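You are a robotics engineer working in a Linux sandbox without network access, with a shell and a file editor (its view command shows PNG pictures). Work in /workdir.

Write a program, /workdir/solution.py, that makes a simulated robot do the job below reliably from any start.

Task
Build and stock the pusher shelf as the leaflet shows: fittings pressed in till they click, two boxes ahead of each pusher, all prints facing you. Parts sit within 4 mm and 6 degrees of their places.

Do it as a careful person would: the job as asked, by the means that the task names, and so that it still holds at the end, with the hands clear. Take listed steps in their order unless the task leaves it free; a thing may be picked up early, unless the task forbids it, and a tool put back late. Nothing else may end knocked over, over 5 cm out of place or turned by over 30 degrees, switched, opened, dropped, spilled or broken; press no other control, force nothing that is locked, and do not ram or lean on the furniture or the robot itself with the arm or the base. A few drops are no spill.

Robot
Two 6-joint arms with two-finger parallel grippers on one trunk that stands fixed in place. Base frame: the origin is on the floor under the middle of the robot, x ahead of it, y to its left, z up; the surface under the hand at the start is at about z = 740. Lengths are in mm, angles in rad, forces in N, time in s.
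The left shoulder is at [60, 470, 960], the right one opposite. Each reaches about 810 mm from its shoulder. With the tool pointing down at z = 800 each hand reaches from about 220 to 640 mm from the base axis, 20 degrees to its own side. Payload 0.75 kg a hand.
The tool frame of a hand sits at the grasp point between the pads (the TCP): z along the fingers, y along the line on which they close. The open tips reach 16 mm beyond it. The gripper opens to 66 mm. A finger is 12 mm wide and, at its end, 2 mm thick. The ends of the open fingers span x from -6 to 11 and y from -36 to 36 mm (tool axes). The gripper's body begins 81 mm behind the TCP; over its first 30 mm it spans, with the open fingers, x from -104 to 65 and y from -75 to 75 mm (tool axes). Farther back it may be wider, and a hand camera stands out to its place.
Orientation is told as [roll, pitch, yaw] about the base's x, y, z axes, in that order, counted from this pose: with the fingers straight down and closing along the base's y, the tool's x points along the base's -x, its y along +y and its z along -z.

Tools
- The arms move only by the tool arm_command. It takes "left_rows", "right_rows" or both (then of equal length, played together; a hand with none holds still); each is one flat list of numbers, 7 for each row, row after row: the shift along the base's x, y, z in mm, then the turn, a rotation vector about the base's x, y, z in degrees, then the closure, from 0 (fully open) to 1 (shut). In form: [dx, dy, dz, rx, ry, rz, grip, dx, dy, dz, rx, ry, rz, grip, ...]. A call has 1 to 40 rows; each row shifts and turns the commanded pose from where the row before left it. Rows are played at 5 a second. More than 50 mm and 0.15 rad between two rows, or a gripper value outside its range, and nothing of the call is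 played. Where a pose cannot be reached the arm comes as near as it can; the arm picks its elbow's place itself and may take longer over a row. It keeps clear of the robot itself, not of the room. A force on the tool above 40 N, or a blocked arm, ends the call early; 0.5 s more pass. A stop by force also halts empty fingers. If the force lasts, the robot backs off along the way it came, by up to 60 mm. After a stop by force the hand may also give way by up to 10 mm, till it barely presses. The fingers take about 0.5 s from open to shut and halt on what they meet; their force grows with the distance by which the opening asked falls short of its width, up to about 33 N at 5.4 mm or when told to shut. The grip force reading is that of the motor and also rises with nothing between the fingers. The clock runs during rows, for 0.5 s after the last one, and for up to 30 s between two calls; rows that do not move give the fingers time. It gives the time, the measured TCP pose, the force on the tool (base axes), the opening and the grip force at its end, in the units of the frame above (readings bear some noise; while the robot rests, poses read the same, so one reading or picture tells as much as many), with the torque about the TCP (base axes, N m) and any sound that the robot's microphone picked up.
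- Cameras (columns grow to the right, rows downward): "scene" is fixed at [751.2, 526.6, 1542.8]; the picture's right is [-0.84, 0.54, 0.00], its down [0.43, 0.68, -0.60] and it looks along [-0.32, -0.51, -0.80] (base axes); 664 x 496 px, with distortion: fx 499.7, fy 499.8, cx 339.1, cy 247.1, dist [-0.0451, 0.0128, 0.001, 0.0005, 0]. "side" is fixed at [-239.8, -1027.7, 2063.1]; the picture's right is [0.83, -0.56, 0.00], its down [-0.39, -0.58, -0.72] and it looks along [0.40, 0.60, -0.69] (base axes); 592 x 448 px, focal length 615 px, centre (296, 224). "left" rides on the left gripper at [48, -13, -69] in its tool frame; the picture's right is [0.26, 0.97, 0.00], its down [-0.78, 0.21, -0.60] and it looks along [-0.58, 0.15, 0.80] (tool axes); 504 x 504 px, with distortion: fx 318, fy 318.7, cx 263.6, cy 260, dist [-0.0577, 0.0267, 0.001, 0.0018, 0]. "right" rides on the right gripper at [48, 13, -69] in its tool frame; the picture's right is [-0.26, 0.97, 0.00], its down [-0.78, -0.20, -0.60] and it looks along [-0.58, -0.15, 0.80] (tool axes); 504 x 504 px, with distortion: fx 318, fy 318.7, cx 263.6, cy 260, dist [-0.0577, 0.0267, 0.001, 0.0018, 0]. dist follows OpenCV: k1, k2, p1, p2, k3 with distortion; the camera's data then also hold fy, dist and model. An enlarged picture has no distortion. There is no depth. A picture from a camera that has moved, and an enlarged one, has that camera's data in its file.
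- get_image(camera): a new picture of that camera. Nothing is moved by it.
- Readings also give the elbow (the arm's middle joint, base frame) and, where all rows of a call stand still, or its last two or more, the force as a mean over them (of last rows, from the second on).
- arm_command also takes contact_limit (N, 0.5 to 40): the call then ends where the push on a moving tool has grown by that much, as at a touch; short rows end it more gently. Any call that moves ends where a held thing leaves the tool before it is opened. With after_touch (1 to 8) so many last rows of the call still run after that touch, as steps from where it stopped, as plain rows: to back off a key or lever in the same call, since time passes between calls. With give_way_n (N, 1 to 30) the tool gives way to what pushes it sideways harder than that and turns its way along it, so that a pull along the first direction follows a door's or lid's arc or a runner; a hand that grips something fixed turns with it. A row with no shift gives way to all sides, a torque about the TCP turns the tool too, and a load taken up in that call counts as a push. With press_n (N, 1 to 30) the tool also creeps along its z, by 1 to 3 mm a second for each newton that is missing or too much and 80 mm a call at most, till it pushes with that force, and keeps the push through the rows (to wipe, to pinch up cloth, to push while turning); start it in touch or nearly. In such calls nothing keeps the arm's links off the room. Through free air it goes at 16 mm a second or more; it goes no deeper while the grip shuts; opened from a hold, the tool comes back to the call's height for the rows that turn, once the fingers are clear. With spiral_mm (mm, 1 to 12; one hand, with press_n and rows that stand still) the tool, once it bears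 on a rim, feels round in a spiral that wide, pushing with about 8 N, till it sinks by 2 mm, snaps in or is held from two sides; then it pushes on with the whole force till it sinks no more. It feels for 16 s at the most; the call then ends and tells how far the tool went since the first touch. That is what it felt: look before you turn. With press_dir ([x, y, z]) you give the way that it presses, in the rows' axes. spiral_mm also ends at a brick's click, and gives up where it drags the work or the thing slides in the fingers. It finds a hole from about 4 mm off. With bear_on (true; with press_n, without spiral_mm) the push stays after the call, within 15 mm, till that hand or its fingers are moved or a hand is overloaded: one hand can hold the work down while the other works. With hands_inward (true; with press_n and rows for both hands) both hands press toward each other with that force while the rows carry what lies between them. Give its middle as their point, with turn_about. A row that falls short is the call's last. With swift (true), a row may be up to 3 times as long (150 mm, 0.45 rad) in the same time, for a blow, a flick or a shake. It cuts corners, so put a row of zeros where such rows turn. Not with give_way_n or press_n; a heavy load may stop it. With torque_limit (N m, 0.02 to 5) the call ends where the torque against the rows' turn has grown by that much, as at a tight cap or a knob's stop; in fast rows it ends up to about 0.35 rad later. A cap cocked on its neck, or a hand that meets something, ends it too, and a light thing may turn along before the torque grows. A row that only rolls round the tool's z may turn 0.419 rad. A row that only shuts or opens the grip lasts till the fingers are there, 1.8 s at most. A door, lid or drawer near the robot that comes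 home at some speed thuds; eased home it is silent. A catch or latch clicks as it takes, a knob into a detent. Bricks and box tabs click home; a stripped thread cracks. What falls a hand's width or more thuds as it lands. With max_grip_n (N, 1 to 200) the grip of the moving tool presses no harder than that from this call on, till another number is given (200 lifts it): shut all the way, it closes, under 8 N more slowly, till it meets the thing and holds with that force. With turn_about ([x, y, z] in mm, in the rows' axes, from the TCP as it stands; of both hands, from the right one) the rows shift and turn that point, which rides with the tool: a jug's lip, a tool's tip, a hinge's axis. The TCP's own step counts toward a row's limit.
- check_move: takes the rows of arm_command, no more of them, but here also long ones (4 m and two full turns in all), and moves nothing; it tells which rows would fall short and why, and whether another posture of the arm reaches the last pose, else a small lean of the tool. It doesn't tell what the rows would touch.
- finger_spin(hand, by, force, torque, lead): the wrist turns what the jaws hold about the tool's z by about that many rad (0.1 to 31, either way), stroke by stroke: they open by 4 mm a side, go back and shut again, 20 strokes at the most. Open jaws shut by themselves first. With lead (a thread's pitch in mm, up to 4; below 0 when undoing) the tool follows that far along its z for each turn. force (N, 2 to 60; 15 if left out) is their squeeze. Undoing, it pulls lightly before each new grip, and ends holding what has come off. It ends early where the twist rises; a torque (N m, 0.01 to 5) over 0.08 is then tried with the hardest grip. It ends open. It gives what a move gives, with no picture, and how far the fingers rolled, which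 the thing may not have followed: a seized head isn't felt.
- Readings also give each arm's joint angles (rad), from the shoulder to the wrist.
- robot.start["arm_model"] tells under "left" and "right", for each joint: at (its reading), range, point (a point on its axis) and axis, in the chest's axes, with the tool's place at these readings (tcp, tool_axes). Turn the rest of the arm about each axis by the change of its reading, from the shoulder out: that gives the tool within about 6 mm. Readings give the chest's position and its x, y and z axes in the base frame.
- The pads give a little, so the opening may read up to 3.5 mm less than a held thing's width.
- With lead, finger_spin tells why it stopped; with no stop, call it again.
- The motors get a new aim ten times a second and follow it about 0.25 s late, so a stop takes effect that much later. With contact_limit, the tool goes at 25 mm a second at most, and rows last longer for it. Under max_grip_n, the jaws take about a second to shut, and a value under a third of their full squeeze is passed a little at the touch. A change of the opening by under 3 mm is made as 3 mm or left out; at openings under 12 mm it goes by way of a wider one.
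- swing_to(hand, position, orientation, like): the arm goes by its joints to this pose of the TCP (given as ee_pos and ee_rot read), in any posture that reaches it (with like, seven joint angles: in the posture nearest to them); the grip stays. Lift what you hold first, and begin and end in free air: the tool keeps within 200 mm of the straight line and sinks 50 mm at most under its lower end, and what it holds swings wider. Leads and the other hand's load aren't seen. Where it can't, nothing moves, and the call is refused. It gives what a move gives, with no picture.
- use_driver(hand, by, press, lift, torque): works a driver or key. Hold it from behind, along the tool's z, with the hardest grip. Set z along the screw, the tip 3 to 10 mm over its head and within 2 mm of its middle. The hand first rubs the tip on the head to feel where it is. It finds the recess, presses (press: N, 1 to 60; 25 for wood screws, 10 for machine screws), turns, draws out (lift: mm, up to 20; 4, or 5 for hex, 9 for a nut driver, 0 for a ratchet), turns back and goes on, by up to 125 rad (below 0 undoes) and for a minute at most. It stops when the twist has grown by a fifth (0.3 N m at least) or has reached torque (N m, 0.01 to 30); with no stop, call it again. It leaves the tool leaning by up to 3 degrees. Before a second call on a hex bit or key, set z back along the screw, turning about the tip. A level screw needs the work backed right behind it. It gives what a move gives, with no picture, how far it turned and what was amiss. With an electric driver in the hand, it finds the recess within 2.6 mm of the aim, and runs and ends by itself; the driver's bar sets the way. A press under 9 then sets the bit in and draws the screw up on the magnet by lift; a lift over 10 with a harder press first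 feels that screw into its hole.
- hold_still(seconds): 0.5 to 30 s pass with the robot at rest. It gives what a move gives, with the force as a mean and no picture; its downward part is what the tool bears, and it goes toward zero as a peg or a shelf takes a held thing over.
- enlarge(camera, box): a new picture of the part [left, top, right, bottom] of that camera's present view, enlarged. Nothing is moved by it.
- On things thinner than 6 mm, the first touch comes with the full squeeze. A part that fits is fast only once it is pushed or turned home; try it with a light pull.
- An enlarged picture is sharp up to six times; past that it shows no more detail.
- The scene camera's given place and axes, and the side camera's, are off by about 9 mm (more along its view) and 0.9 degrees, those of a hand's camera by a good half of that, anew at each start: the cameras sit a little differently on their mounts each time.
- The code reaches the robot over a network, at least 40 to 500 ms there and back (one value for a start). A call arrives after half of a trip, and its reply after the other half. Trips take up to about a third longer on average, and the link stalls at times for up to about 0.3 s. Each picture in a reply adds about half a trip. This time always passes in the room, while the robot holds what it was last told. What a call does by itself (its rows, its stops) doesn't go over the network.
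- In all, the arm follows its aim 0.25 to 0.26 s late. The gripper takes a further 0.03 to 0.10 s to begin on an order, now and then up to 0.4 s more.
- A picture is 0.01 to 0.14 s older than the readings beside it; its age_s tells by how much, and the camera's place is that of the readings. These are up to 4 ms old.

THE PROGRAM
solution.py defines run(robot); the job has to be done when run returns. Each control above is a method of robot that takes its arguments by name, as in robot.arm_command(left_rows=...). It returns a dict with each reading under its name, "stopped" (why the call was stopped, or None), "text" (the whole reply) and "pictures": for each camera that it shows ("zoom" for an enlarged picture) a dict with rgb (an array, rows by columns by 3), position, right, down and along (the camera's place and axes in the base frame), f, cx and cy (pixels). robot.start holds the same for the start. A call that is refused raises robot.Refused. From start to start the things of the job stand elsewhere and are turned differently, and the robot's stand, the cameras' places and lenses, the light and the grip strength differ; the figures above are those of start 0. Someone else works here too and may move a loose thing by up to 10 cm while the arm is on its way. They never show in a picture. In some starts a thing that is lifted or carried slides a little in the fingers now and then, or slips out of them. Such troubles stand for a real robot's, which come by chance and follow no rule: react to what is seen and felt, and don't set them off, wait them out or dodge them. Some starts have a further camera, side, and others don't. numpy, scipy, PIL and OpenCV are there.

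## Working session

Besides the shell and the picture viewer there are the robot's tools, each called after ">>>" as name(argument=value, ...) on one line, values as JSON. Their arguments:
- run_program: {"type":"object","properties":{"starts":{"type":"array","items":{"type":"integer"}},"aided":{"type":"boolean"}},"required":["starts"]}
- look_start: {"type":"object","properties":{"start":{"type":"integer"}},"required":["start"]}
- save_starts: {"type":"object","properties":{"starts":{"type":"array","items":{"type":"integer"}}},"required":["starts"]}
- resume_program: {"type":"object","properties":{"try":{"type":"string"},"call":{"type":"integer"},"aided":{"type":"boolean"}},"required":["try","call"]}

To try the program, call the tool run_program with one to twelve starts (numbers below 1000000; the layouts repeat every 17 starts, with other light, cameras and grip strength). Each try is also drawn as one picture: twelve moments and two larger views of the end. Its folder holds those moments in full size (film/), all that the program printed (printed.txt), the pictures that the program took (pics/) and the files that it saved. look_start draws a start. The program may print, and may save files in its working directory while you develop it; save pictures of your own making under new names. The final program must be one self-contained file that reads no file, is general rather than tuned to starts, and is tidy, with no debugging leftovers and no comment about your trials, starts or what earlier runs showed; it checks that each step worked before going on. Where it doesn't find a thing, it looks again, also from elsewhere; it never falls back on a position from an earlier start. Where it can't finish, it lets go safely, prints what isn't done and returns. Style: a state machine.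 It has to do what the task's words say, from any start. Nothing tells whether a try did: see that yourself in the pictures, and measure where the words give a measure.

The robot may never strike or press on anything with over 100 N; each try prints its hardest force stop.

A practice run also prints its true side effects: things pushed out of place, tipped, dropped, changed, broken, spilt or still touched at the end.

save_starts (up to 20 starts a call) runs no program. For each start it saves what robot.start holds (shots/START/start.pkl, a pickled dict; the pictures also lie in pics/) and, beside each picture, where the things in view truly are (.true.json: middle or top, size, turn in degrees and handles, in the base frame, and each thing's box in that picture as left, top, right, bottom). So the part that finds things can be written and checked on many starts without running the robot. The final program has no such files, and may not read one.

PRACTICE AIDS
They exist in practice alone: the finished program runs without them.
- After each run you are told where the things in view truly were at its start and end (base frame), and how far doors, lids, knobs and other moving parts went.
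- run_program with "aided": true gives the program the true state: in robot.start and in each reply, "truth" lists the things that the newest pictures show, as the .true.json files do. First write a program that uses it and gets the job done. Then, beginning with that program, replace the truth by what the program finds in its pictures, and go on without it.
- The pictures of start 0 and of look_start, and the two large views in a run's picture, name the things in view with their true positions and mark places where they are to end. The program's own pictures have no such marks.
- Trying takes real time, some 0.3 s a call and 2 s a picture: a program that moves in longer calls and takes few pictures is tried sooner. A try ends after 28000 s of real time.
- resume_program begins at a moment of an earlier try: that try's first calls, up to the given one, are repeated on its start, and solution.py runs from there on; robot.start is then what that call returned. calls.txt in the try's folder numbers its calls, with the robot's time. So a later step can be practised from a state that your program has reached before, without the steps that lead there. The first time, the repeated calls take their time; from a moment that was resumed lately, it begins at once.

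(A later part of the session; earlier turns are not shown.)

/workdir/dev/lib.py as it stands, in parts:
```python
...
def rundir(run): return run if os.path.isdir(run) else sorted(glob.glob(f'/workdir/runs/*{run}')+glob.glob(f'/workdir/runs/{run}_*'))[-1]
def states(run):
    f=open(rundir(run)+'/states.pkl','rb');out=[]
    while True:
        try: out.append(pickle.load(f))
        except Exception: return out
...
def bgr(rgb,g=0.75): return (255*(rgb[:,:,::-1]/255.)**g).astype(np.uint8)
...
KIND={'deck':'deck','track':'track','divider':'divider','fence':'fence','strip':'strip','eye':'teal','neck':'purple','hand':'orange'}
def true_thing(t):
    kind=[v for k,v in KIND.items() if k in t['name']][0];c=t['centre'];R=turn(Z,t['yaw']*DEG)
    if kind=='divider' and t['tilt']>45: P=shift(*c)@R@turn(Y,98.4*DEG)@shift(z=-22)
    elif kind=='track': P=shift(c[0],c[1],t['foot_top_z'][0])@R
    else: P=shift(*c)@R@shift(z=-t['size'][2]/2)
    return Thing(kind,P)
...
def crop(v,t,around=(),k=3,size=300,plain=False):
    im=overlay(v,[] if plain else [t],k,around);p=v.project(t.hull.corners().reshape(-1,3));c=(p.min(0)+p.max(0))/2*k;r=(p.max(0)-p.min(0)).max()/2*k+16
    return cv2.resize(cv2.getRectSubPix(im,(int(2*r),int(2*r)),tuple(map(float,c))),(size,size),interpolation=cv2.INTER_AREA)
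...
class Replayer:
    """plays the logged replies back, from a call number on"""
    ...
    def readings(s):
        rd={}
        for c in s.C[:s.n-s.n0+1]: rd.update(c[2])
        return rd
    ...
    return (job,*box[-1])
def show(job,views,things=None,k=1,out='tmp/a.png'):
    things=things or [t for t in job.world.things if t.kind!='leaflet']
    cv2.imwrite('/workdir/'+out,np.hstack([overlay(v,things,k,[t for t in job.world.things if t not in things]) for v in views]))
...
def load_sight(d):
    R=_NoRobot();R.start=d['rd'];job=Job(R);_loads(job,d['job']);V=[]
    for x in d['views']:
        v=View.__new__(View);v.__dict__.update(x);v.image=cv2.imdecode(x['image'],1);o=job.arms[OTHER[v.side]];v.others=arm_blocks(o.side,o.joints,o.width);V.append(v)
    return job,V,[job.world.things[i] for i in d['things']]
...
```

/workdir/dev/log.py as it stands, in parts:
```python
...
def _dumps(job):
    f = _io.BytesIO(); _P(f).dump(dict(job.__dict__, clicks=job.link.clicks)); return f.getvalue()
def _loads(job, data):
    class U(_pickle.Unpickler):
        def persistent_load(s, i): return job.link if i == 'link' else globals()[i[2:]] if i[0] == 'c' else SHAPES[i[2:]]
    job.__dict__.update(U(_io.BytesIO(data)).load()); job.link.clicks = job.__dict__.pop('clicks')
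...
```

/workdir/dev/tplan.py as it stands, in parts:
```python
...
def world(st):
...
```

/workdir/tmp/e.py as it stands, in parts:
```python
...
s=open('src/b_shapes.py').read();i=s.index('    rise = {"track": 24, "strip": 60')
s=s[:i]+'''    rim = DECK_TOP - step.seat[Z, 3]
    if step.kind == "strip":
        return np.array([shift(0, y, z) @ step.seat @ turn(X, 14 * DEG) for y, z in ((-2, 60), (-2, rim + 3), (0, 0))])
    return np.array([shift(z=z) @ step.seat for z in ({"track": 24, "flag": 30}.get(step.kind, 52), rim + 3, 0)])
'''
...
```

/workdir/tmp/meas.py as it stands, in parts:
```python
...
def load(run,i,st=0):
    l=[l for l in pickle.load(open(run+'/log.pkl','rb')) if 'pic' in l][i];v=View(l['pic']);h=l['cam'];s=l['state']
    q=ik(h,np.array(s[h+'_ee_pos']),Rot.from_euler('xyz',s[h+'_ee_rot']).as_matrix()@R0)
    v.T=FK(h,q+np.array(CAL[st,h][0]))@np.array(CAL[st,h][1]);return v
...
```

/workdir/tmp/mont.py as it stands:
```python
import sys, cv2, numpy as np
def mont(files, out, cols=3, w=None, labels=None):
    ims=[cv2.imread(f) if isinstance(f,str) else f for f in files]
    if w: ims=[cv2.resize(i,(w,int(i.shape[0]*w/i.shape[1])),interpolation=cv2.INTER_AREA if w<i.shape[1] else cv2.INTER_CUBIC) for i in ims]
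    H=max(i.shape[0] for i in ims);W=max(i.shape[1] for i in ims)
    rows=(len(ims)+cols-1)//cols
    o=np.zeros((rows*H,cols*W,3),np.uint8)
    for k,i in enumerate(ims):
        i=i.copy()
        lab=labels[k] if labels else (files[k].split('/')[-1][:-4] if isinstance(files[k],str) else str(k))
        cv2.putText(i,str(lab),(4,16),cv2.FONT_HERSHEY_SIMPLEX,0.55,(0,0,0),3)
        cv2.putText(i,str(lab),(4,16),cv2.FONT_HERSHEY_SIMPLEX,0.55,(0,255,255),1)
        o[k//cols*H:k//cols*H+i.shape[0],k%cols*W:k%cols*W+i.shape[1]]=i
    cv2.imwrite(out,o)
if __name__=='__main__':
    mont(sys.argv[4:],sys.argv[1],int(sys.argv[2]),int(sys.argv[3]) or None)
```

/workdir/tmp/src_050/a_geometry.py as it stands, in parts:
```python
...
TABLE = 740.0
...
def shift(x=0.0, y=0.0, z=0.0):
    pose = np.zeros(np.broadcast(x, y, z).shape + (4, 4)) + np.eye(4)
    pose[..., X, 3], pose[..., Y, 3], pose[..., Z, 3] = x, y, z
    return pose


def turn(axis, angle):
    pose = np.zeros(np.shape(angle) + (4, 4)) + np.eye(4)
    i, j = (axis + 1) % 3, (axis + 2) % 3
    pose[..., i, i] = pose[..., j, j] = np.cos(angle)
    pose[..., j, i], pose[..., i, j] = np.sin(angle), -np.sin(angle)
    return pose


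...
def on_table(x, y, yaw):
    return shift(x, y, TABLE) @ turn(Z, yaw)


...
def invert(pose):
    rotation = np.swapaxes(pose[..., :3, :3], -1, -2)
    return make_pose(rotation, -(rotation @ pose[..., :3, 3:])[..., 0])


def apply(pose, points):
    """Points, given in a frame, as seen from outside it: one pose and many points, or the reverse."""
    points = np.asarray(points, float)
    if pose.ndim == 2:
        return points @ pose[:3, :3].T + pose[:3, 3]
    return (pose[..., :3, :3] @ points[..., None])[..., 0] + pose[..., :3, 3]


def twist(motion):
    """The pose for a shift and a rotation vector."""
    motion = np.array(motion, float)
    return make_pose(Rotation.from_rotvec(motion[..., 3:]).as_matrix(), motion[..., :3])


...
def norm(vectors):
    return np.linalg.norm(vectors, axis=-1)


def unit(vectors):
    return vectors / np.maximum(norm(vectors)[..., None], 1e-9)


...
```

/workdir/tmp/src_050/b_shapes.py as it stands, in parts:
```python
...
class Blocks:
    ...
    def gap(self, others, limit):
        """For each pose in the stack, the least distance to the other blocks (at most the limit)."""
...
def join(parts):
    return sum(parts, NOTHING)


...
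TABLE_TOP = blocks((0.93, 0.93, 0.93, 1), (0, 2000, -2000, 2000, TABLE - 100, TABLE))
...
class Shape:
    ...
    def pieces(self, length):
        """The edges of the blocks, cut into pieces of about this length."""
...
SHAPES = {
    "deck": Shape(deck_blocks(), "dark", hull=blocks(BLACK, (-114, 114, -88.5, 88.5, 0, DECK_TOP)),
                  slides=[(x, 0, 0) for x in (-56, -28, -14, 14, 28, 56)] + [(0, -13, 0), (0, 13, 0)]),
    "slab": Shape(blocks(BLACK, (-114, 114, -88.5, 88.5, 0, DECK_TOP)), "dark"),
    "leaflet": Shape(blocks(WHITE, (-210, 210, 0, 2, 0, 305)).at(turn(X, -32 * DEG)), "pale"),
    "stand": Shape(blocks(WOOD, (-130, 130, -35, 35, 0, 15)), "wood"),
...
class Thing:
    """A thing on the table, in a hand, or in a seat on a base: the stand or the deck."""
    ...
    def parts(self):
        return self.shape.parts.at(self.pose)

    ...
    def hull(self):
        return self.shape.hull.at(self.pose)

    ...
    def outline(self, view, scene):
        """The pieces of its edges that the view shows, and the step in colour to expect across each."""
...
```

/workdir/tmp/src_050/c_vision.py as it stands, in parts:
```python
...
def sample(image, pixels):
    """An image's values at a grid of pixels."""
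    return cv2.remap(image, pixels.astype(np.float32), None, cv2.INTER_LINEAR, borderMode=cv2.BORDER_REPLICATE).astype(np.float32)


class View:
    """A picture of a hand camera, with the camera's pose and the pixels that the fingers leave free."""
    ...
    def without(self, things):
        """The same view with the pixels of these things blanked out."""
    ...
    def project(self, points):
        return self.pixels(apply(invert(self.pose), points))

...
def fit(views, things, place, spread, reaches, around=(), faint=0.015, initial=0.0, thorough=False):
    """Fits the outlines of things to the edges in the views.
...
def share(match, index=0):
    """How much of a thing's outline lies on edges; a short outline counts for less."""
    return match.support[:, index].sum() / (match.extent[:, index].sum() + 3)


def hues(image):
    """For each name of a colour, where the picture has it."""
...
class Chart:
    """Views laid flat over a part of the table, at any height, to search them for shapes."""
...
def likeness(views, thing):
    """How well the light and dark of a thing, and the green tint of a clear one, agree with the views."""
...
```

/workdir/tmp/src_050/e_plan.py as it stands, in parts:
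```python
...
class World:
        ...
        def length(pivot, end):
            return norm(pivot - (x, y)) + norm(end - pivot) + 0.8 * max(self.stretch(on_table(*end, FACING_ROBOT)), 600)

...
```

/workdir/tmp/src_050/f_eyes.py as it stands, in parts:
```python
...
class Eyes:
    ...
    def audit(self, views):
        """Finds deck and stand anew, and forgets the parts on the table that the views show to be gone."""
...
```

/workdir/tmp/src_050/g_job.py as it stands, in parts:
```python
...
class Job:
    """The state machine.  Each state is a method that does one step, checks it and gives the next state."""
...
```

>>> run_program(starts=[85,86,87,88,89,90,91,92], aided=true)

```text
start 85: the program ran to its end; ended at 533 s after 242 calls; force stops 0; side effects: none; picture: runs/052_start85/film.png
truly, at the start (base frame, mm): pusher shelf deck middle [493.0, -25.0, 748.0], turned -90.0 degrees; eye cream box middle [364.0, 176.0, 781.0], turned -174.0 degrees; eye cream box middle [455.0, -206.0, 781.0], turned -36.0 degrees; neck cream box middle [609.0, 360.0, 781.0], turned 85.0 degrees; neck cream box middle [392.0, -316.0, 781.0], turned 159.0 degrees; hand cream box middle [335.0, 313.0, 781.0], turned 103.0 degrees; hand cream box middle [294.0, -343.0, 781.0], turned -167.0 degrees; price strip middle [288.0, -48.0, 764.0], turned -84.0 degrees; lane divider middle [557.0, 194.0, 745.0], turned 132.0 degrees; lane divider middle [629.0, 57.0, 745.0], turned -3.0 degrees; lane divider middle [411.0, 274.0, 745.0], turned 162.0 degrees; lane divider middle [533.0, 292.0, 762.0], turned -86.0 degrees; front fence middle [328.0, -44.0, 771.0], turned -84.0 degrees; pusher track middle [585.0, -178.0, 750.0], turned 97.0 degrees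; pusher track middle [570.0, -254.0, 750.0], turned -96.0 degrees; pusher track middle [498.0, -364.0, 751.0], turned -155.0 degrees
truly, at the end (base frame, mm): pusher shelf deck middle [493.0, -25.0, 748.0], turned -90.0 degrees; eye cream box middle [364.0, 176.0, 781.0], turned -174.0 degrees; eye cream box middle [455.0, -206.0, 781.0], turned -36.0 degrees; neck cream box middle [456.0, 346.0, 754.0], turned 13.0 degrees; neck cream box middle [392.0, -316.0, 781.0], turned 159.0 degrees; hand cream box middle [335.0, 313.0, 781.0], turned 103.0 degrees; hand cream box middle [294.0, -343.0, 781.0], turned -167.0 degrees; price strip middle [288.0, -48.0, 764.0], turned -85.0 degrees; lane divider middle [372.0, 221.0, 745.0], turned 72.0 degrees; lane divider middle [629.0, 57.0, 745.0], turned -3.0 degrees; lane divider middle [580.0, 360.0, 753.0], turned 62.0 degrees; lane divider middle [533.0, 292.0, 762.0], turned -85.0 degrees; front fence middle [328.0, -44.0, 771.0], turned -85.0 degrees; pusher track middle [572.0, -188.0, 755.0], turned 124.0 degrees; pusher track middle [564.0, -255.0, 750.0], turned -92.0 degrees; pusher track middle [463.0, -76.0, 767.0], turned -150.0 degrees
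Not done: middle track, right track, divider 1, divider 2, divider 3, divider 4, fence, first teal box, second teal box, second purple box, first orange box, second orange box, price strip, flag

start 86: the program ran to its end; ended at 654 s after 294 calls; force stops 0; side effects: none; picture: runs/052_start86/film.png
truly, at the start (base frame, mm): pusher shelf deck middle [503.0, 118.0, 748.0], turned -88.0 degrees; eye cream box middle [415.0, 391.0, 781.0], turned 82.0 degrees; eye cream box middle [410.0, -163.0, 781.0], turned 177.0 degrees; neck cream box middle [308.0, 331.0, 781.0], turned 152.0 degrees; neck cream box middle [291.0, -79.0, 781.0], turned -126.0 degrees; hand cream box middle [626.0, 361.0, 781.0], turned 167.0 degrees; hand cream box middle [398.0, -114.0, 781.0], turned 2.0 degrees; price strip middle [331.0, 148.0, 764.0], turned -92.0 degrees; lane divider middle [597.0, 297.0, 762.0], turned -91.0 degrees; lane divider middle [644.0, 133.0, 745.0], turned 4.0 degrees; lane divider middle [636.0, 480.0, 745.0], turned 80.0 degrees; lane divider middle [318.0, 461.0, 745.0], turned 54.0 degrees; front fence middle [371.0, 146.0, 771.0], turned -92.0 degrees; pusher track middle [534.0, -51.0, 750.0], turned -98.0 degrees; pusher track middle [586.0, -121.0, 750.0], turned 84.0 degrees; pusher track middle [567.0, -235.0, 751.0], turned -126.0 degrees
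truly, at the end (base frame, mm): pusher shelf deck middle [503.0, 118.0, 748.0], turned -88.0 degrees; eye cream box middle [415.0, 391.0, 781.0], turned 82.0 degrees; eye cream box middle [408.0, -162.0, 781.0], turned 175.0 degrees; neck cream box middle [308.0, 331.0, 781.0], turned 152.0 degrees; neck cream box middle [292.0, -78.0, 781.0], turned -126.0 degrees; hand cream box middle [626.0, 361.0, 781.0], turned 167.0 degrees; hand cream box middle [397.0, -61.0, 754.0], turned 0.0 degrees; price strip middle [331.0, 148.0, 764.0], turned -92.0 degrees; lane divider middle [507.0, 118.0, 778.0], turned -51.0 degrees; lane divider middle [644.0, 133.0, 745.0], turned 4.0 degrees; lane divider middle [636.0, 480.0, 745.0], turned 80.0 degrees; lane divider middle [318.0, 461.0, 745.0], turned 54.0 degrees; front fence middle [371.0, 147.0, 771.0], turned -92.0 degrees; pusher track middle [397.0, -73.0, 778.0], turned -58.0 degrees; pusher track middle [372.0, -149.0, 755.0], turned 99.0 degrees; pusher track middle [570.0, -237.0, 751.0], turned -127.0 degrees
Trouble: the left hand has missed the flag
Not done: middle track, right track, divider 2, divider 3, divider 4, fence, first teal box, second teal box, first purple box, second purple box, second orange box, price strip, flag

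start 87: the program ran to its end; ended at 792 s after 350 calls; force stops 0; side effects: none; picture: runs/052_start87/film.png
truly, at the start (base frame, mm): pusher shelf deck middle [563.0, -88.0, 748.0], turned -179.0 degrees; eye cream box middle [690.0, 228.0, 781.0], turned 90.0 degrees; eye cream box middle [489.0, -354.0, 781.0], turned 37.0 degrees; neck cream box middle [330.0, 235.0, 781.0], turned -15.0 degrees; neck cream box middle [366.0, -291.0, 781.0], turned -84.0 degrees; hand cream box middle [431.0, 305.0, 781.0], turned 48.0 degrees; hand cream box middle [304.0, -256.0, 781.0], turned 12.0 degrees; price strip middle [347.0, -54.0, 764.0], turned -96.0 degrees; lane divider middle [598.0, 121.0, 762.0], turned -97.0 degrees; lane divider middle [345.0, 141.0, 745.0], turned 87.0 degrees; lane divider middle [628.0, 76.0, 762.0], turned -92.0 degrees; lane divider middle [473.0, 214.0, 762.0], turned -88.0 degrees; front fence middle [387.0, -58.0, 771.0], turned -96.0 degrees; pusher track middle [375.0, -406.0, 750.0], turned -64.0 degrees; pusher track middle [518.0, -258.0, 750.0], turned 124.0 degrees; pusher track middle [651.0, -305.0, 750.0], turned 18.0 degrees
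truly, at the end (base frame, mm): pusher shelf deck middle [563.0, -88.0, 748.0], turned -179.0 degrees; eye cream box middle [690.0, 228.0, 781.0], turned 90.0 degrees; eye cream box middle [489.0, -354.0, 781.0], turned 37.0 degrees; neck cream box middle [330.0, 235.0, 781.0], turned -15.0 degrees; neck cream box middle [425.0, -182.0, 771.0], turned -94.0 degrees; hand cream box middle [431.0, 305.0, 781.0], turned 48.0 degrees; hand cream box middle [304.0, -256.0, 781.0], turned 12.0 degrees; price strip middle [347.0, -55.0, 764.0], turned -95.0 degrees; lane divider middle [598.0, 121.0, 762.0], turned -97.0 degrees; lane divider middle [524.0, 214.0, 752.0], turned 102.0 degrees; lane divider middle [621.0, 148.0, 762.0], turned -113.0 degrees; lane divider middle [472.0, 244.0, 745.0], turned 93.0 degrees; front fence middle [388.0, -59.0, 772.0], turned -95.0 degrees; pusher track middle [375.0, -406.0, 750.0], turned -64.0 degrees; pusher track middle [470.0, -112.0, 771.0], turned 2.0 degrees; pusher track middle [506.0, -109.0, 767.0], turned 4.0 degrees
Trouble: the divider is not where it was
Not done: right track, divider 2, divider 3, divider 4, fence, first teal box, second teal box, second purple box, first orange box, second orange box, price strip, flag

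start 88: the program ran to its end; ended at 956 s after 408 calls; force stops 0; side effects: none; picture: runs/052_start88/film.png
truly, at the start (base frame, mm): pusher shelf deck middle [551.0, 65.0, 748.0], turned -159.0 degrees; eye cream box middle [345.0, 322.0, 781.0], turned 14.0 degrees; eye cream box middle [269.0, -154.0, 781.0], turned 86.0 degrees; neck cream box middle [277.0, 317.0, 781.0], turned -56.0 degrees; neck cream box middle [318.0, -169.0, 781.0], turned 103.0 degrees; hand cream box middle [282.0, 235.0, 781.0], turned 168.0 degrees; hand cream box middle [270.0, -21.0, 781.0], turned -78.0 degrees; price strip middle [321.0, 55.0, 764.0], turned -90.0 degrees; lane divider middle [570.0, 233.0, 745.0], turned -87.0 degrees; lane divider middle [580.0, 380.0, 745.0], turned 103.0 degrees; lane divider middle [531.0, 287.0, 762.0], turned -90.0 degrees; lane divider middle [455.0, 318.0, 747.0], turned -96.0 degrees; front fence middle [361.0, 55.0, 771.0], turned -90.0 degrees; pusher track middle [497.0, -149.0, 750.0], turned 89.0 degrees; pusher track middle [593.0, -333.0, 751.0], turned 177.0 degrees; pusher track middle [457.0, -327.0, 750.0], turned 97.0 degrees
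truly, at the end (base frame, mm): pusher shelf deck middle [551.0, 65.0, 748.0], turned -159.0 degrees; eye cream box middle [579.0, 430.0, 756.0], turned 10.0 degrees; eye cream box middle [269.0, -154.0, 781.0], turned 86.0 degrees; neck cream box middle [525.0, 202.0, 758.0], turned -27.0 degrees; neck cream box middle [318.0, -169.0, 781.0], turned 103.0 degrees; hand cream box middle [282.0, 235.0, 781.0], turned 168.0 degrees; hand cream box middle [270.0, -21.0, 781.0], turned -78.0 degrees; price strip middle [539.0, 329.0, 754.0], turned -6.0 degrees; lane divider middle [571.0, 242.0, 745.0], turned -87.0 degrees; lane divider middle [582.0, 378.0, 745.0], turned 100.0 degrees; lane divider middle [531.0, 285.0, 762.0], turned -90.0 degrees; lane divider middle [454.0, 318.0, 747.0], turned -96.0 degrees; front fence middle [359.0, 55.0, 771.0], turned -90.0 degrees; pusher track middle [507.0, -330.0, 755.0], turned -32.0 degrees; pusher track middle [593.0, -333.0, 751.0], turned 177.0 degrees; pusher track middle [396.0, -8.0, 785.0], turned -60.0 degrees
Trouble: the flag is not where it was
Not done: middle track, right track, divider 2, divider 3, divider 4, fence, second teal box, second purple box, first orange box, second orange box, price strip, flag

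start 89: the program ran to its end; ended at 735 s after 327 calls; force stops 0; side effects: none; picture: runs/052_start89/film.png
truly, at the start (base frame, mm): pusher shelf deck middle [564.0, -68.0, 748.0], turned -93.0 degrees; eye cream box middle [314.0, 235.0, 781.0], turned 94.0 degrees; eye cream box middle [295.0, -350.0, 781.0], turned 99.0 degrees; neck cream box middle [438.0, 301.0, 781.0], turned -83.0 degrees; neck cream box middle [367.0, -356.0, 781.0], turned 80.0 degrees; hand cream box middle [518.0, 307.0, 781.0], turned 13.0 degrees; hand cream box middle [328.0, -230.0, 781.0], turned 49.0 degrees; price strip middle [364.0, -16.0, 764.0], turned -83.0 degrees; lane divider middle [408.0, 187.0, 745.0], turned 6.0 degrees; lane divider middle [561.0, 117.0, 762.0], turned -77.0 degrees; lane divider middle [636.0, 254.0, 745.0], turned -2.0 degrees; lane divider middle [525.0, 216.0, 762.0], turned -95.0 degrees; front fence middle [404.0, -11.0, 771.0], turned -83.0 degrees; pusher track middle [495.0, -227.0, 750.0], turned -91.0 degrees; pusher track middle [633.0, -321.0, 750.0], turned 135.0 degrees; pusher track middle [465.0, -427.0, 751.0], turned 160.0 degrees
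truly, at the end (base frame, mm): pusher shelf deck middle [564.0, -68.0, 748.0], turned -93.0 degrees; eye cream box middle [314.0, 235.0, 781.0], turned 94.0 degrees; eye cream box middle [524.0, -447.0, 754.0], turned 70.0 degrees; neck cream box middle [435.0, 303.0, 781.0], turned -89.0 degrees; neck cream box middle [367.0, -356.0, 781.0], turned 80.0 degrees; hand cream box middle [520.0, 305.0, 781.0], turned 17.0 degrees; hand cream box middle [328.0, -230.0, 781.0], turned 49.0 degrees; price strip middle [364.0, -16.0, 764.0], turned -83.0 degrees; lane divider middle [536.0, 361.0, 754.0], turned 109.0 degrees; lane divider middle [483.0, 305.0, 781.0], turned -15.0 degrees; lane divider middle [636.0, 254.0, 745.0], turned -2.0 degrees; lane divider middle [530.0, 217.0, 762.0], turned -96.0 degrees; front fence middle [466.0, 295.0, 774.0], turned -104.0 degrees; pusher track middle [483.0, -220.0, 760.0], turned -130.0 degrees; pusher track middle [535.0, -229.0, 768.0], turned -143.0 degrees; pusher track middle [465.0, -427.0, 751.0], turned 160.0 degrees
Trouble: the track has left the right hand
Trouble: the left hand has missed the fence
Not done: right track, divider 2, divider 3, divider 4, fence, first teal box, second teal box, first purple box, second purple box, first orange box, second orange box, price strip, flag

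start 90: the program ran to its end; ended at 758 s after 360 calls; force stops 0; side effects: none; picture: runs/052_start90/film.png
truly, at the start (base frame, mm): pusher shelf deck middle [584.0, 57.0, 748.0], turned -88.0 degrees; eye cream box middle [406.0, 320.0, 781.0], turned -19.0 degrees; eye cream box middle [438.0, -94.0, 781.0], turned -5.0 degrees; neck cream box middle [772.0, 390.0, 781.0], turned -71.0 degrees; neck cream box middle [414.0, -194.0, 781.0], turned 5.0 degrees; hand cream box middle [317.0, 232.0, 781.0], turned -101.0 degrees; hand cream box middle [401.0, -278.0, 781.0], turned -153.0 degrees; price strip middle [394.0, 131.0, 764.0], turned -96.0 degrees; lane divider middle [630.0, 243.0, 745.0], turned -99.0 degrees; lane divider middle [571.0, 367.0, 745.0], turned 18.0 degrees; lane divider middle [439.0, 440.0, 745.0], turned -68.0 degrees; lane divider middle [324.0, 393.0, 745.0], turned -175.0 degrees; front fence middle [433.0, 127.0, 771.0], turned -96.0 degrees; pusher track middle [598.0, -103.0, 750.0], turned -95.0 degrees; pusher track middle [552.0, -171.0, 750.0], turned -87.0 degrees; pusher track middle [571.0, -254.0, 750.0], turned 61.0 degrees
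truly, at the end (base frame, mm): pusher shelf deck middle [584.0, 57.0, 748.0], turned -88.0 degrees; eye cream box middle [408.0, 319.0, 781.0], turned -17.0 degrees; eye cream box middle [547.0, -273.0, 770.0], turned 29.0 degrees; neck cream box middle [772.0, 390.0, 781.0], turned -71.0 degrees; neck cream box middle [413.0, -192.0, 781.0], turned 8.0 degrees; hand cream box middle [317.0, 233.0, 781.0], turned -97.0 degrees; hand cream box middle [492.0, -149.0, 754.0], turned 25.0 degrees; price strip middle [393.0, 468.0, 765.0], turned -137.0 degrees; lane divider middle [630.0, 243.0, 745.0], turned -99.0 degrees; lane divider middle [418.0, 457.0, 759.0], turned -164.0 degrees; lane divider middle [439.0, 440.0, 745.0], turned -68.0 degrees; lane divider middle [324.0, 393.0, 745.0], turned -175.0 degrees; front fence middle [431.0, 127.0, 771.0], turned -96.0 degrees; pusher track middle [507.0, -199.0, 763.0], turned 136.0 degrees; pusher track middle [531.0, -228.0, 750.0], turned -106.0 degrees; pusher track middle [574.0, -280.0, 750.0], turned 80.0 degrees
Trouble: the right hand has missed the track
Not done: middle track, right track, divider 2, divider 3, divider 4, fence, second teal box, first purple box, second purple box, second orange box, price strip, flag

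start 91: the program ran to its end; ended at 761 s after 306 calls; force stops 0; side effects: none; picture: runs/052_start91/film.png
truly, at the start (base frame, mm): pusher shelf deck middle [560.0, 13.0, 748.0], turned -88.0 degrees; eye cream box middle [300.0, 296.0, 781.0], turned -141.0 degrees; eye cream box middle [420.0, -206.0, 781.0], turned -93.0 degrees; neck cream box middle [411.0, 285.0, 781.0], turned -31.0 degrees; neck cream box middle [377.0, -276.0, 781.0], turned 145.0 degrees; hand cream box middle [554.0, 402.0, 781.0], turned -21.0 degrees; hand cream box middle [323.0, -190.0, 781.0], turned 148.0 degrees; price strip middle [295.0, 102.0, 764.0], turned -81.0 degrees; lane divider middle [625.0, 241.0, 745.0], turned 1.0 degrees; lane divider middle [463.0, 217.0, 762.0], turned -86.0 degrees; lane divider middle [423.0, 59.0, 745.0], turned 176.0 degrees; lane divider middle [425.0, 353.0, 762.0], turned -89.0 degrees; front fence middle [334.0, 108.0, 771.0], turned -81.0 degrees; pusher track middle [584.0, -155.0, 750.0], turned -86.0 degrees; pusher track middle [548.0, -224.0, 750.0], turned -86.0 degrees; pusher track middle [491.0, -323.0, 751.0], turned 42.0 degrees
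truly, at the end (base frame, mm): pusher shelf deck middle [560.0, 13.0, 748.0], turned -88.0 degrees; eye cream box middle [475.0, 497.0, 764.0], turned -96.0 degrees; eye cream box middle [421.0, -206.0, 781.0], turned -92.0 degrees; neck cream box middle [412.0, 285.0, 781.0], turned -31.0 degrees; neck cream box middle [377.0, -276.0, 781.0], turned 145.0 degrees; hand cream box middle [554.0, 402.0, 781.0], turned -21.0 degrees; hand cream box middle [322.0, -190.0, 781.0], turned 147.0 degrees; price strip middle [295.0, 102.0, 764.0], turned -81.0 degrees; lane divider middle [420.0, 84.0, 752.0], turned 176.0 degrees; lane divider middle [407.0, 302.0, 844.0], turned -16.0 degrees; lane divider middle [425.0, 59.0, 745.0], turned 176.0 degrees; lane divider middle [425.0, 353.0, 762.0], turned -89.0 degrees; front fence middle [635.0, 375.0, 742.0], turned -111.0 degrees; pusher track middle [531.0, -255.0, 762.0], turned -22.0 degrees; pusher track middle [546.0, -224.0, 750.0], turned -87.0 degrees; pusher track middle [355.0, -167.0, 750.0], turned 27.0 degrees
Not done: middle track, right track, divider 3, divider 4, fence, second teal box, first purple box, second purple box, first orange box, second orange box, price strip, flag

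start 92: the program ran to its end; ended at 695 s after 306 calls; force stops 0; side effects: none; picture: runs/052_start92/film.png
truly, at the start (base frame, mm): pusher shelf deck middle [478.0, 79.0, 748.0], turned 4.0 degrees; eye cream box middle [410.0, 450.0, 781.0], turned -64.0 degrees; eye cream box middle [275.0, -151.0, 781.0], turned 98.0 degrees; neck cream box middle [281.0, 468.0, 781.0], turned 57.0 degrees; neck cream box middle [361.0, -172.0, 781.0], turned 148.0 degrees; hand cream box middle [314.0, 269.0, 781.0], turned -69.0 degrees; hand cream box middle [322.0, -290.0, 781.0], turned 179.0 degrees; price strip middle [268.0, 105.0, 764.0], turned -90.0 degrees; lane divider middle [599.0, 441.0, 745.0], turned 89.0 degrees; lane divider middle [418.0, 300.0, 745.0], turned -154.0 degrees; lane divider middle [274.0, 351.0, 745.0], turned -84.0 degrees; lane divider middle [565.0, 328.0, 745.0], turned -153.0 degrees; front fence middle [308.0, 105.0, 771.0], turned -90.0 degrees; pusher track middle [421.0, -85.0, 750.0], turned -70.0 degrees; pusher track middle [474.0, -162.0, 750.0], turned -90.0 degrees; pusher track middle [527.0, -215.0, 750.0], turned -88.0 degrees
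truly, at the end (base frame, mm): pusher shelf deck middle [478.0, 79.0, 748.0], turned 4.0 degrees; eye cream box middle [410.0, 450.0, 781.0], turned -64.0 degrees; eye cream box middle [275.0, -151.0, 781.0], turned 98.0 degrees; neck cream box middle [281.0, 468.0, 781.0], turned 57.0 degrees; neck cream box middle [502.0, -112.0, 764.0], turned -33.0 degrees; hand cream box middle [454.0, 207.0, 765.0], turned -108.0 degrees; hand cream box middle [322.0, -290.0, 781.0], turned 179.0 degrees; price strip middle [441.0, -165.0, 753.0], turned -89.0 degrees; lane divider middle [366.0, 30.0, 761.0], turned 140.0 degrees; lane divider middle [490.0, 146.0, 762.0], turned 153.0 degrees; lane divider middle [274.0, 351.0, 745.0], turned -84.0 degrees; lane divider middle [565.0, 328.0, 745.0], turned -153.0 degrees; front fence middle [307.0, 105.0, 771.0], turned -91.0 degrees; pusher track middle [430.0, -80.0, 750.0], turned -32.0 degrees; pusher track middle [471.0, -162.0, 750.0], turned -90.0 degrees; pusher track middle [530.0, -215.0, 750.0], turned -88.0 degrees
Not done: left track, middle track, right track, divider 3, divider 4, fence, first teal box, second teal box, first purple box, second purple box, second orange box, price strip, flag
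```

```bash
cd /workdir; export OMP_NUM_THREADS=1 OPENBLAS_NUM_THREADS=1; pkill -f mksights; cat >> dev/lib.py <<'E'
def views_between(job,C,a,b):
    """the plain hand views among the calls a..b, with the job's usual offsets"""
    V=[]
    for arm in job.arms.values(): arm.offsets=arm.usual_offsets
    for i in range(a,min(b+1,len(C))):
        n,kw,r=C[i];job.link.readings.update({k:v for k,v in r.items() if k not in('pictures','truth')})
        if n=='get_image':
            arm=job.arms[kw['camera']];V.append(View(r['pictures'][arm.side],arm))
    return V
def load_drop(d):
    job,V,_=load_sight(dict(d,things=[]));return job,V
def all_drops(): return pickle.load(open('/workdir/tmp/drops.pkl','rb'))
E
cat > dev/mkdrops.py <<'E'
exec(open('/workdir/dev/lib.py').read())
import re
out=[]
for run,fixed in [(f'052_start{s}',None) for s in range(85,93)]+[('050_start76',[('track',93)]),('048_start52',[('divider',351)])]:
    L=open(rundir(run)+'/log.txt').read();SS=states(run);R=Replayer(run);C=R.C
    for kind,n in fixed or [(k,int(n)) for k,n in re.findall(r'DROP (\w+) (\d+)',L)]:
        k=[i for i,s in enumerate(SS) if s[1]=='search' and s[0]>=n][0];a=SS[k][0];b=SS[k+1][0]
        R.n=a;job=Job(R);job.link.readings.update(R.readings());_loads(job,SS[k][2]);rd={k:v for k,v in job.link.readings.items() if k not in('pictures','truth')};blob=_dumps(job)
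        V=views_between(job,C,a+1,b)
        def tr(i,j):
            T={}
            for c in C[i:j+1]:
                for t in (c[2].get('truth') or []) if c[0]=='get_image' else []:
                    if any(q in t['name'] for q in KIND): T[t['name'],tuple(np.round(np.array(t['centre'])/4))]=t
            return list(T.values())
        T=tr(a,b)
        _loads(job,SS[k+1][2]);after=[(t.kind,t.pose) for t in job.world.things]
        out.append(dict(run=run,n=a,kind=kind,job=blob,rd=rd,truth=T,after=after,views=[dict(v.__dict__,image=cv2.imencode('.png',v.image)[1],others=None) for v in V]))
        print(len(out)-1,run,kind,a,len(V),end=' | ')
pickle.dump(out,open('/workdir/tmp/drops.pkl','wb'))
E
python3 dev/mkdrops.py
```

```text
0 052_start85 track 76 17 | 1 052_start85 flag 126 3 | 2 052_start85 divider 147 3 | 3 052_start85 divider 167 3 | 4 052_start85 track 186 3 | 5 052_start85 purple 205 17 | 6 052_start86 track 79 3 | 7 052_start86 flag 98 3 | 8 052_start86 track 135 17 | 9 052_start86 track 186 3 | 10 052_start86 divider 208 17 | 11 052_start86 track 257 17 | 12 052_start87 track 76 17 | 13 052_start87 divider 127 17 | 14 052_start87 purple 190 17 | 15 052_start87 track 238 17 | 16 052_start87 flag 292 17 | 17 052_start87 divider 343 3 | 18 052_start88 strip 108 17 | 19 052_start88 purple 158 17 | 20 052_start88 track 206 17 | 21 052_start88 flag 256 17 | 22 052_start88 track 352 3 | 23 052_start88 teal 371 17 | 24 052_start89 track 75 17 | 25 052_start89 divider 125 3 | 26 052_start89 divider 147 17 | 27 052_start89 fence 249 17 | 28 052_start89 teal 320 3 | 29 052_start90 orange 76 17 | 30 052_start90 track 150 17 | 31 052_start90 divider 200 17 | 32 052_start90 divider 252 17 | 33 052_start90 strip 304 3 | 34 052_start90 teal 323 17 | 35 052_start91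 divider 78 17 | 36 052_start91 teal 128 17 | 37 052_start91 track 177 3 | 38 052_start91 track 198 17 | 39 052_start91 divider 250 17 | 40 052_start91 fence 299 3 | 41 052_start92 divider 77 17 | 42 052_start92 divider 129 17 | 43 052_start92 track 179 3 | 44 052_start92 orange 198 17 | 45 052_start92 purple 247 3 | 46 052_start92 strip 269 17 | 47 050_start76 track 95 17 | 48 048_start52 divider 354 17 | 
```

```bash
cd /workdir; export OMP_NUM_THREADS=1 OPENBLAS_NUM_THREADS=1; cat > tmp/q.py <<'E'
exec(open('/workdir/dev/lib.py').read())
D=all_drops();ims=[]
for i,d in enumerate(D):
    if len(d['views'])<10: continue
    job,V=load_drop(d);v=V[0];c=v.project(np.array([*job.focus,TABLE+20]))
    im=cv2.resize(cv2.getRectSubPix(bgr(v.image),(260,260),tuple(map(float,c))),(200,200),interpolation=cv2.INTER_AREA);cv2.putText(im,f"{i} {d['kind']}",(3,14),0,.5,(0,0,255),1);ims.append(im)
ims+=[ims[0]*0]*(-len(ims)%7);cv2.imwrite('tmp/a.png',np.vstack([np.hstack(ims[i:i+7]) for i in range(0,len(ims),7)]))
E
python3 tmp/q.py
```

```text
(no output)
```

View /workdir/tmp/a.png

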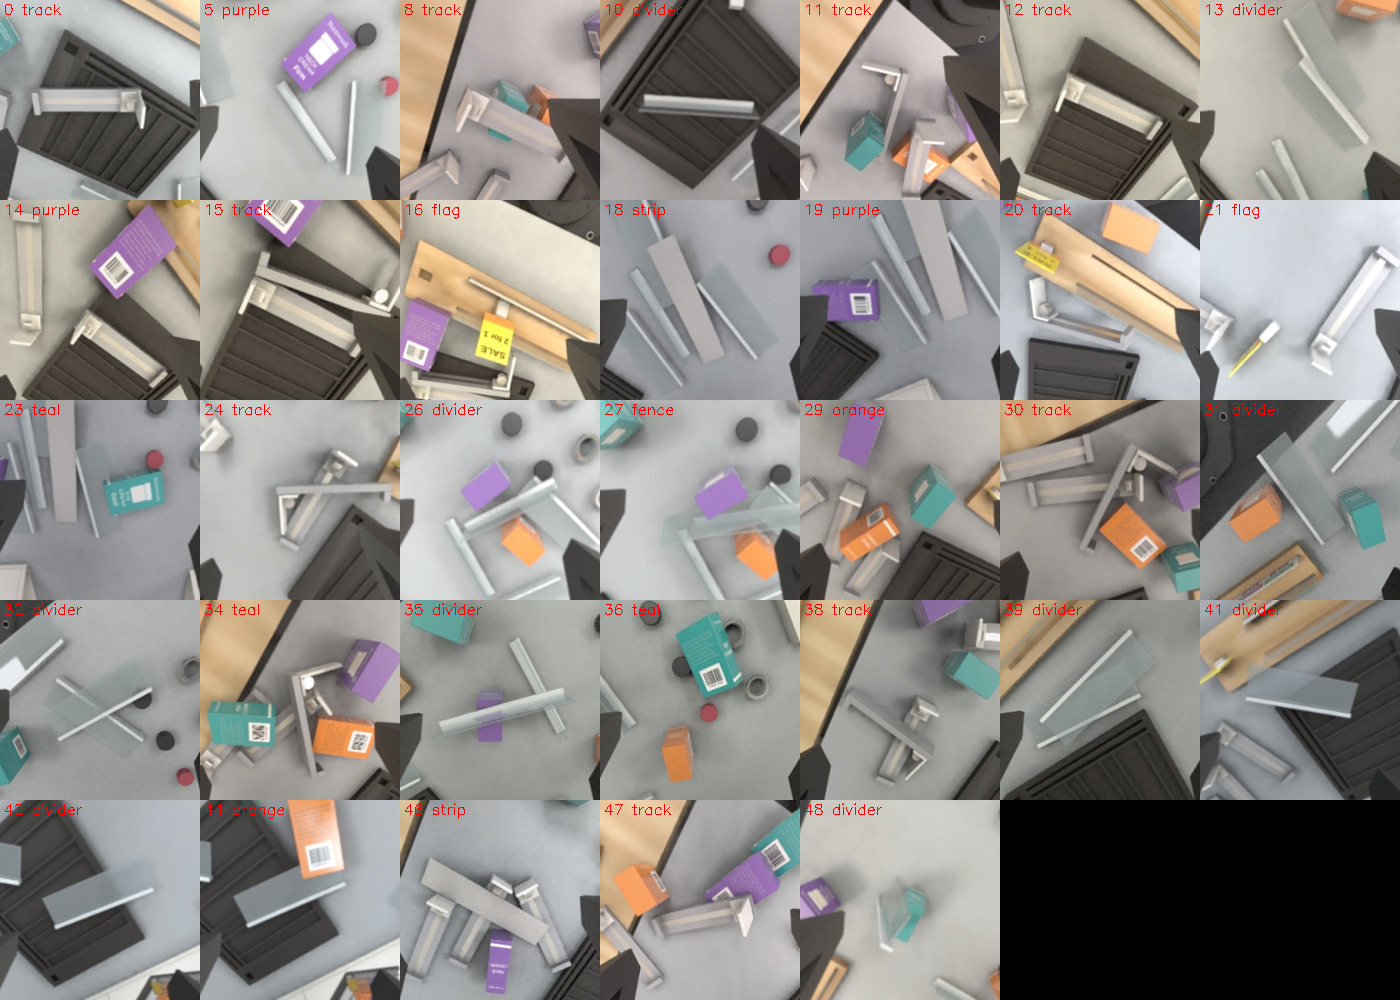

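```bash
cd /workdir; export OMP_NUM_THREADS=1 OPENBLAS_NUM_THREADS=1; sed -n 28,106p src/a_geometry.py | grep -v '^$' | cut -c1-150 | sed -n '18,60p'; cat > tmp/stray.py <<'E'
def unexplained_edges(view, things):
    """The edges in a view, at half its size, less those that the known things account for."""
    pixels = np.dstack(np.meshgrid(*(np.arange(0, size, 2) for size in view.free.shape[::-1])))
    edges = Chart.edges(cv2.pyrDown(view.image).astype(np.float32)) * cv2.erode(view.without([thing for thing in things if thing.kind == "leaflet"]).free, np.ones((5, 5)))[::2, ::2]
    scene, known = join([thing.parts for thing in things]) + TABLE_TOP, np.zeros(edges.shape + (2,), np.float32)
    for thing in things:
        for start, end in zip(*view.project(apply(thing.pose, thing.outline(view, scene)[:2])) / 2):
            way = complex(*unit(end - start)) ** 2
            cv2.line(known, start.round().astype(int), end.round().astype(int), (-way.real, -way.imag), 3)
    known = known @ [1, 1j]
    return edges * (1 - (unit_complex(edges) * known.conj()).real.clip(0, 1))

def unit_complex(z): return z / (abs(z) + 1e-6)

def strays(views, kind, centre, known, random, N=100000, keep=600, verbose=False):
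    shape = SHAPES[kind]
    middle = shift(*shape.parts.poses[0, :3, 3])
    ends = apply(invert(middle), shape.pieces(24))
    corners = apply(invert(middle), shape.hull.corners().reshape(-1, 3))
    weights = norm(ends[1] - ends[0]); weights /= weights.sum()
    edges = [unexplained_edges(view, known) for view in views]
    tints = [cv2.blur(hues(view.image)[shape.hue].astype(np.float32), (15, 15)) for view in views]

    def rate(poses, blur):
        scores = np.zeros(len(poses)); tint = 0
        for view, field, hue in zip(views, edges, tints):
            field = np.tanh((1 + blur) * cv2.GaussianBlur(np.dstack([field.real, field.imag]).astype(np.float32), (0, 0), blur))
            field[[0, -1]] = field[:, [0, -1]] = 0
            local = (invert(view.pose) @ poses).astype(np.float32)
            start, end = (view.pixels(points @ local[:, :3, :3].swapaxes(1, 2) + local[:, None, :3, 3]) for points in ends.astype(np.float32))
            way = (end - start) @ [1, 1j]
            scores -= ((sample(field, (start + end) / 4) @ [1, -1j]) * way ** 2 / (abs(way) ** 2 + 16)).real @ weights
            tint += sample(hue, view.project(apply(poses, (corners[-8:].mean(0))))[:, None])[:, 0]
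        return scores / len(views) * (1 if shape.hue == "pale" else tint / len(views))

    def grounded(poses, heights):
        low = (poses[:, Z, :3] @ corners.T).min(1) + poses[:, Z, 3]
        return shift(z=np.maximum(TABLE + heights - low, 0)) @ poses

    def draw(count):
        tilts = random.normal(0, 1, (count, 6)) * [0, 0, 0, 1, 1, 0] * random.choice([0.05, 0.15, 0.3, 0.8], (count, 1))
        rests = np.array(shape.rests)[random.integers(len(shape.rests), size=count)] * [1, 1, 1, 0] + np.diag([0, 0, 0, 1])
        poses = on_table(*random.normal(centre, 60, (count, 2)).T, random.uniform(0, 2 * np.pi, count)) @ twist(tilts) @ rests
        return grounded(poses, random.choice([0, 0, 0, 0, 14, 14, 28, 45, 82], count))

    poses = np.concatenate([batch[np.argsort(-rate(batch, 2.5))[:keep * 20000 // N]] for batch in map(draw, [20000] * (N // 20000))])
    flips = np.array([np.eye(4)] * 12 + [turn(axis, np.pi) for axis in (X, Y, Z)] + [turn(shape.length.argmax(), k * np.pi / 2) for k in (1, 3)])
    for blur in np.geomspace(2.5, 0.7, 12):
        steps = random.normal(0, 1, (len(poses), 40, 6)) * random.uniform(0, blur, (len(poses), 40, 1)) * np.append(2 + 6 * shape.length, 0.03 + 0.15 * shape.length)
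        steps[:, 0] = 0
        jumps = flips[random.integers(len(flips), size=steps.shape[:2]) * (np.arange(40) > 0)]
        brood = grounded((poses[:, None] @ twist(steps) @ jumps).reshape(-1, 4, 4), -2).reshape(-1, 40, 4, 4)
        scores = rate(brood.reshape(-1, 4, 4), blur).reshape(-1, 40)
        order = np.argsort(-scores.max(1))[:int(0.82 * len(poses))]
        poses = brood[order, scores.argmax(1)[order]]; best = scores.max(1)[order]
    out = []
    marks = [apply(pose, corners) for pose in poses]
    for k, pose in enumerate(poses):
        if all(abs(marks[k] - marks[j]).max() > 8 for j in out): out.append(k)
    return [(best[k], Thing(kind, poses[k] @ invert(middle))) for k in out]

def settle6(views, thing, around=(), reaches=(7, 4, 3)):
    start, cameras = thing.pose, np.array([view.pose for view in views]).reshape(-1, 4, 4)
    pivot = shift(*thing.shape.parts.poses[0, :3, 3]); L = thing.shape.length
    def place(values):
        thing.pose = start @ pivot @ twist(values[:6]) @ invert(pivot)
        for view, pose in zip(views, cameras @ shift(*values[6:].reshape(-1, 3).T)):
            view.pose = pose
    match = fit(views, [thing], place, [*(4 + 4 * L), *(0.06 + 0.1 * L)] + [0.7] * 3 * len(views), reaches, around)
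    for view, pose in zip(views, cameras):
        view.pose = pose
    return match
E
cat > tmp/ts.py <<'E'
exec(open('/workdir/dev/lib.py').read());exec(open('/workdir/tmp/stray.py').read())
D=all_drops();ims=[];R={}
for i in eval(sys.argv[1]):
    d=D[i];job,V=load_drop(d);w=job.world;V=V[:3];t0=time.time()
    job.eyes.audit(V);c=strays(V,d['kind'],job.focus,w.things,np.random.default_rng(0));t1=time.time()
    M=[]
    for s,t in c[:12]:
        sh=share(settle6(V,t,w.things));lk=likeness(V,t);M.append((sh*(0.5+lk),sh,lk,s,t))
    M.sort(key=lambda m:-m[0]);m=M[0];t=m[-1]
    T=[np.array(u['centre']) for u in d['truth'] if true_thing(u).kind==t.kind]
    e=min((norm(u-t.parts.poses[0,:3,3]) for u in T),default=-1)
    print(i,d['kind'],'merit %.2f sh %.2f lk %.2f s %.2f (top s %.2f, %d) err %.0f gap %.0f low %.0f  %.0fs+%.0fs'%(*m[:4],c[0][0],len(c),e,t.hull.gap(join([u.hull for u in w.things]),30),t.hull.corners()[...,Z].min()-TABLE,t1-t0,time.time()-t1),flush=True)
    im=crop(V[0],t,w.things,2,200);cv2.putText(im,"%d %.2f"%(i,m[0]),(3,14),0,.5,(0,0,255),1);ims.append(im)
ims+=[ims[0]*0]*(-len(ims)%6);cv2.imwrite(sys.argv[2] if len(sys.argv)>2 else 'tmp/a.png',np.vstack([np.hstack(ims[i:i+6]) for i in range(0,len(ims),6)]))
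E
python3 tmp/ts.py "[0,8,10,13,14,16,18,24,26,35,47,48]"
```

```text
def yaw_of(pose):
    return np.arctan2(pose[..., Y, X], pose[..., X, X])
def flattened(pose):
    return on_table(*pose[:2, 3], yaw_of(pose))
def wrap(angle):
    return (angle + np.pi) % (2 * np.pi) - np.pi
def invert(pose):
    rotation = np.swapaxes(pose[..., :3, :3], -1, -2)
    return make_pose(rotation, -(rotation @ pose[..., :3, 3:])[..., 0])
def apply(pose, points):
    """Points, given in a frame, as seen from outside it: one pose and many points, or the reverse."""
    points = np.asarray(points, float)
    if pose.ndim == 2:
        return points @ pose[:3, :3].T + pose[:3, 3]
    return (pose[..., :3, :3] @ points[..., None])[..., 0] + pose[..., :3, 3]
def twist(motion):
    """The pose for a shift and a rotation vector."""
    motion = np.array(motion, float)
    return make_pose(Rotation.from_rotvec(motion[..., 3:]).as_matrix(), motion[..., :3])
def difference(start, end):
    """The shift and the rotation vector, in outer axes, that lead from one pose to another."""
    rotation = end[..., :3, :3] @ np.swapaxes(start[..., :3, :3], -1, -2)
    return np.concatenate([end[..., :3, 3] - start[..., :3, 3], Rotation.from_matrix(rotation).as_rotvec()], -1)
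def between(start, end, count):
    """Poses on the straight way from start to end, both included."""
    steps = np.linspace(0, 1, count + 1)[:, None] * difference(start, end)
    return make_pose(Rotation.from_rotvec(steps[:, 3:]).as_matrix() @ start[:3, :3], start[:3, 3] + steps[:, :3])
def norm(vectors):
    return np.linalg.norm(vectors, axis=-1)
def unit(vectors):
    return vectors / np.maximum(norm(vectors)[..., None], 1e-9)Traceback (most recent call last):
  File "/workdir/tmp/ts.py", line 5, in <module>
    job.eyes.audit(V);c=strays(V,d['kind'],job.focus,w.things,np.random.default_rng(0));t1=time.time()
                        ~~~~~~^^^^^^^^^^^^^^^^^^^^^^^^^^^^^^^^^^^^^^^^^^^^^^^^^^^^^^^^^
  File "<string>", line 52, in strays
  File "/workdir/src/a_geometry.py", line 84, in twist
    return make_pose(Rotation.from_rotvec(motion[..., 3:]).as_matrix(), motion[..., :3])
                     ~~~~~~~~~~~~~~~~~~~~^^^^^^^^^^^^^^^^^
  File "scipy/spatial/transform/_rotation.pyx", line 1280, in scipy.spatial.transform._rotation.Rotation.from_rotvec
ValueError: Expected `rot_vec` to have shape (3,) or (N, 3), got (600, 40, 3)
```

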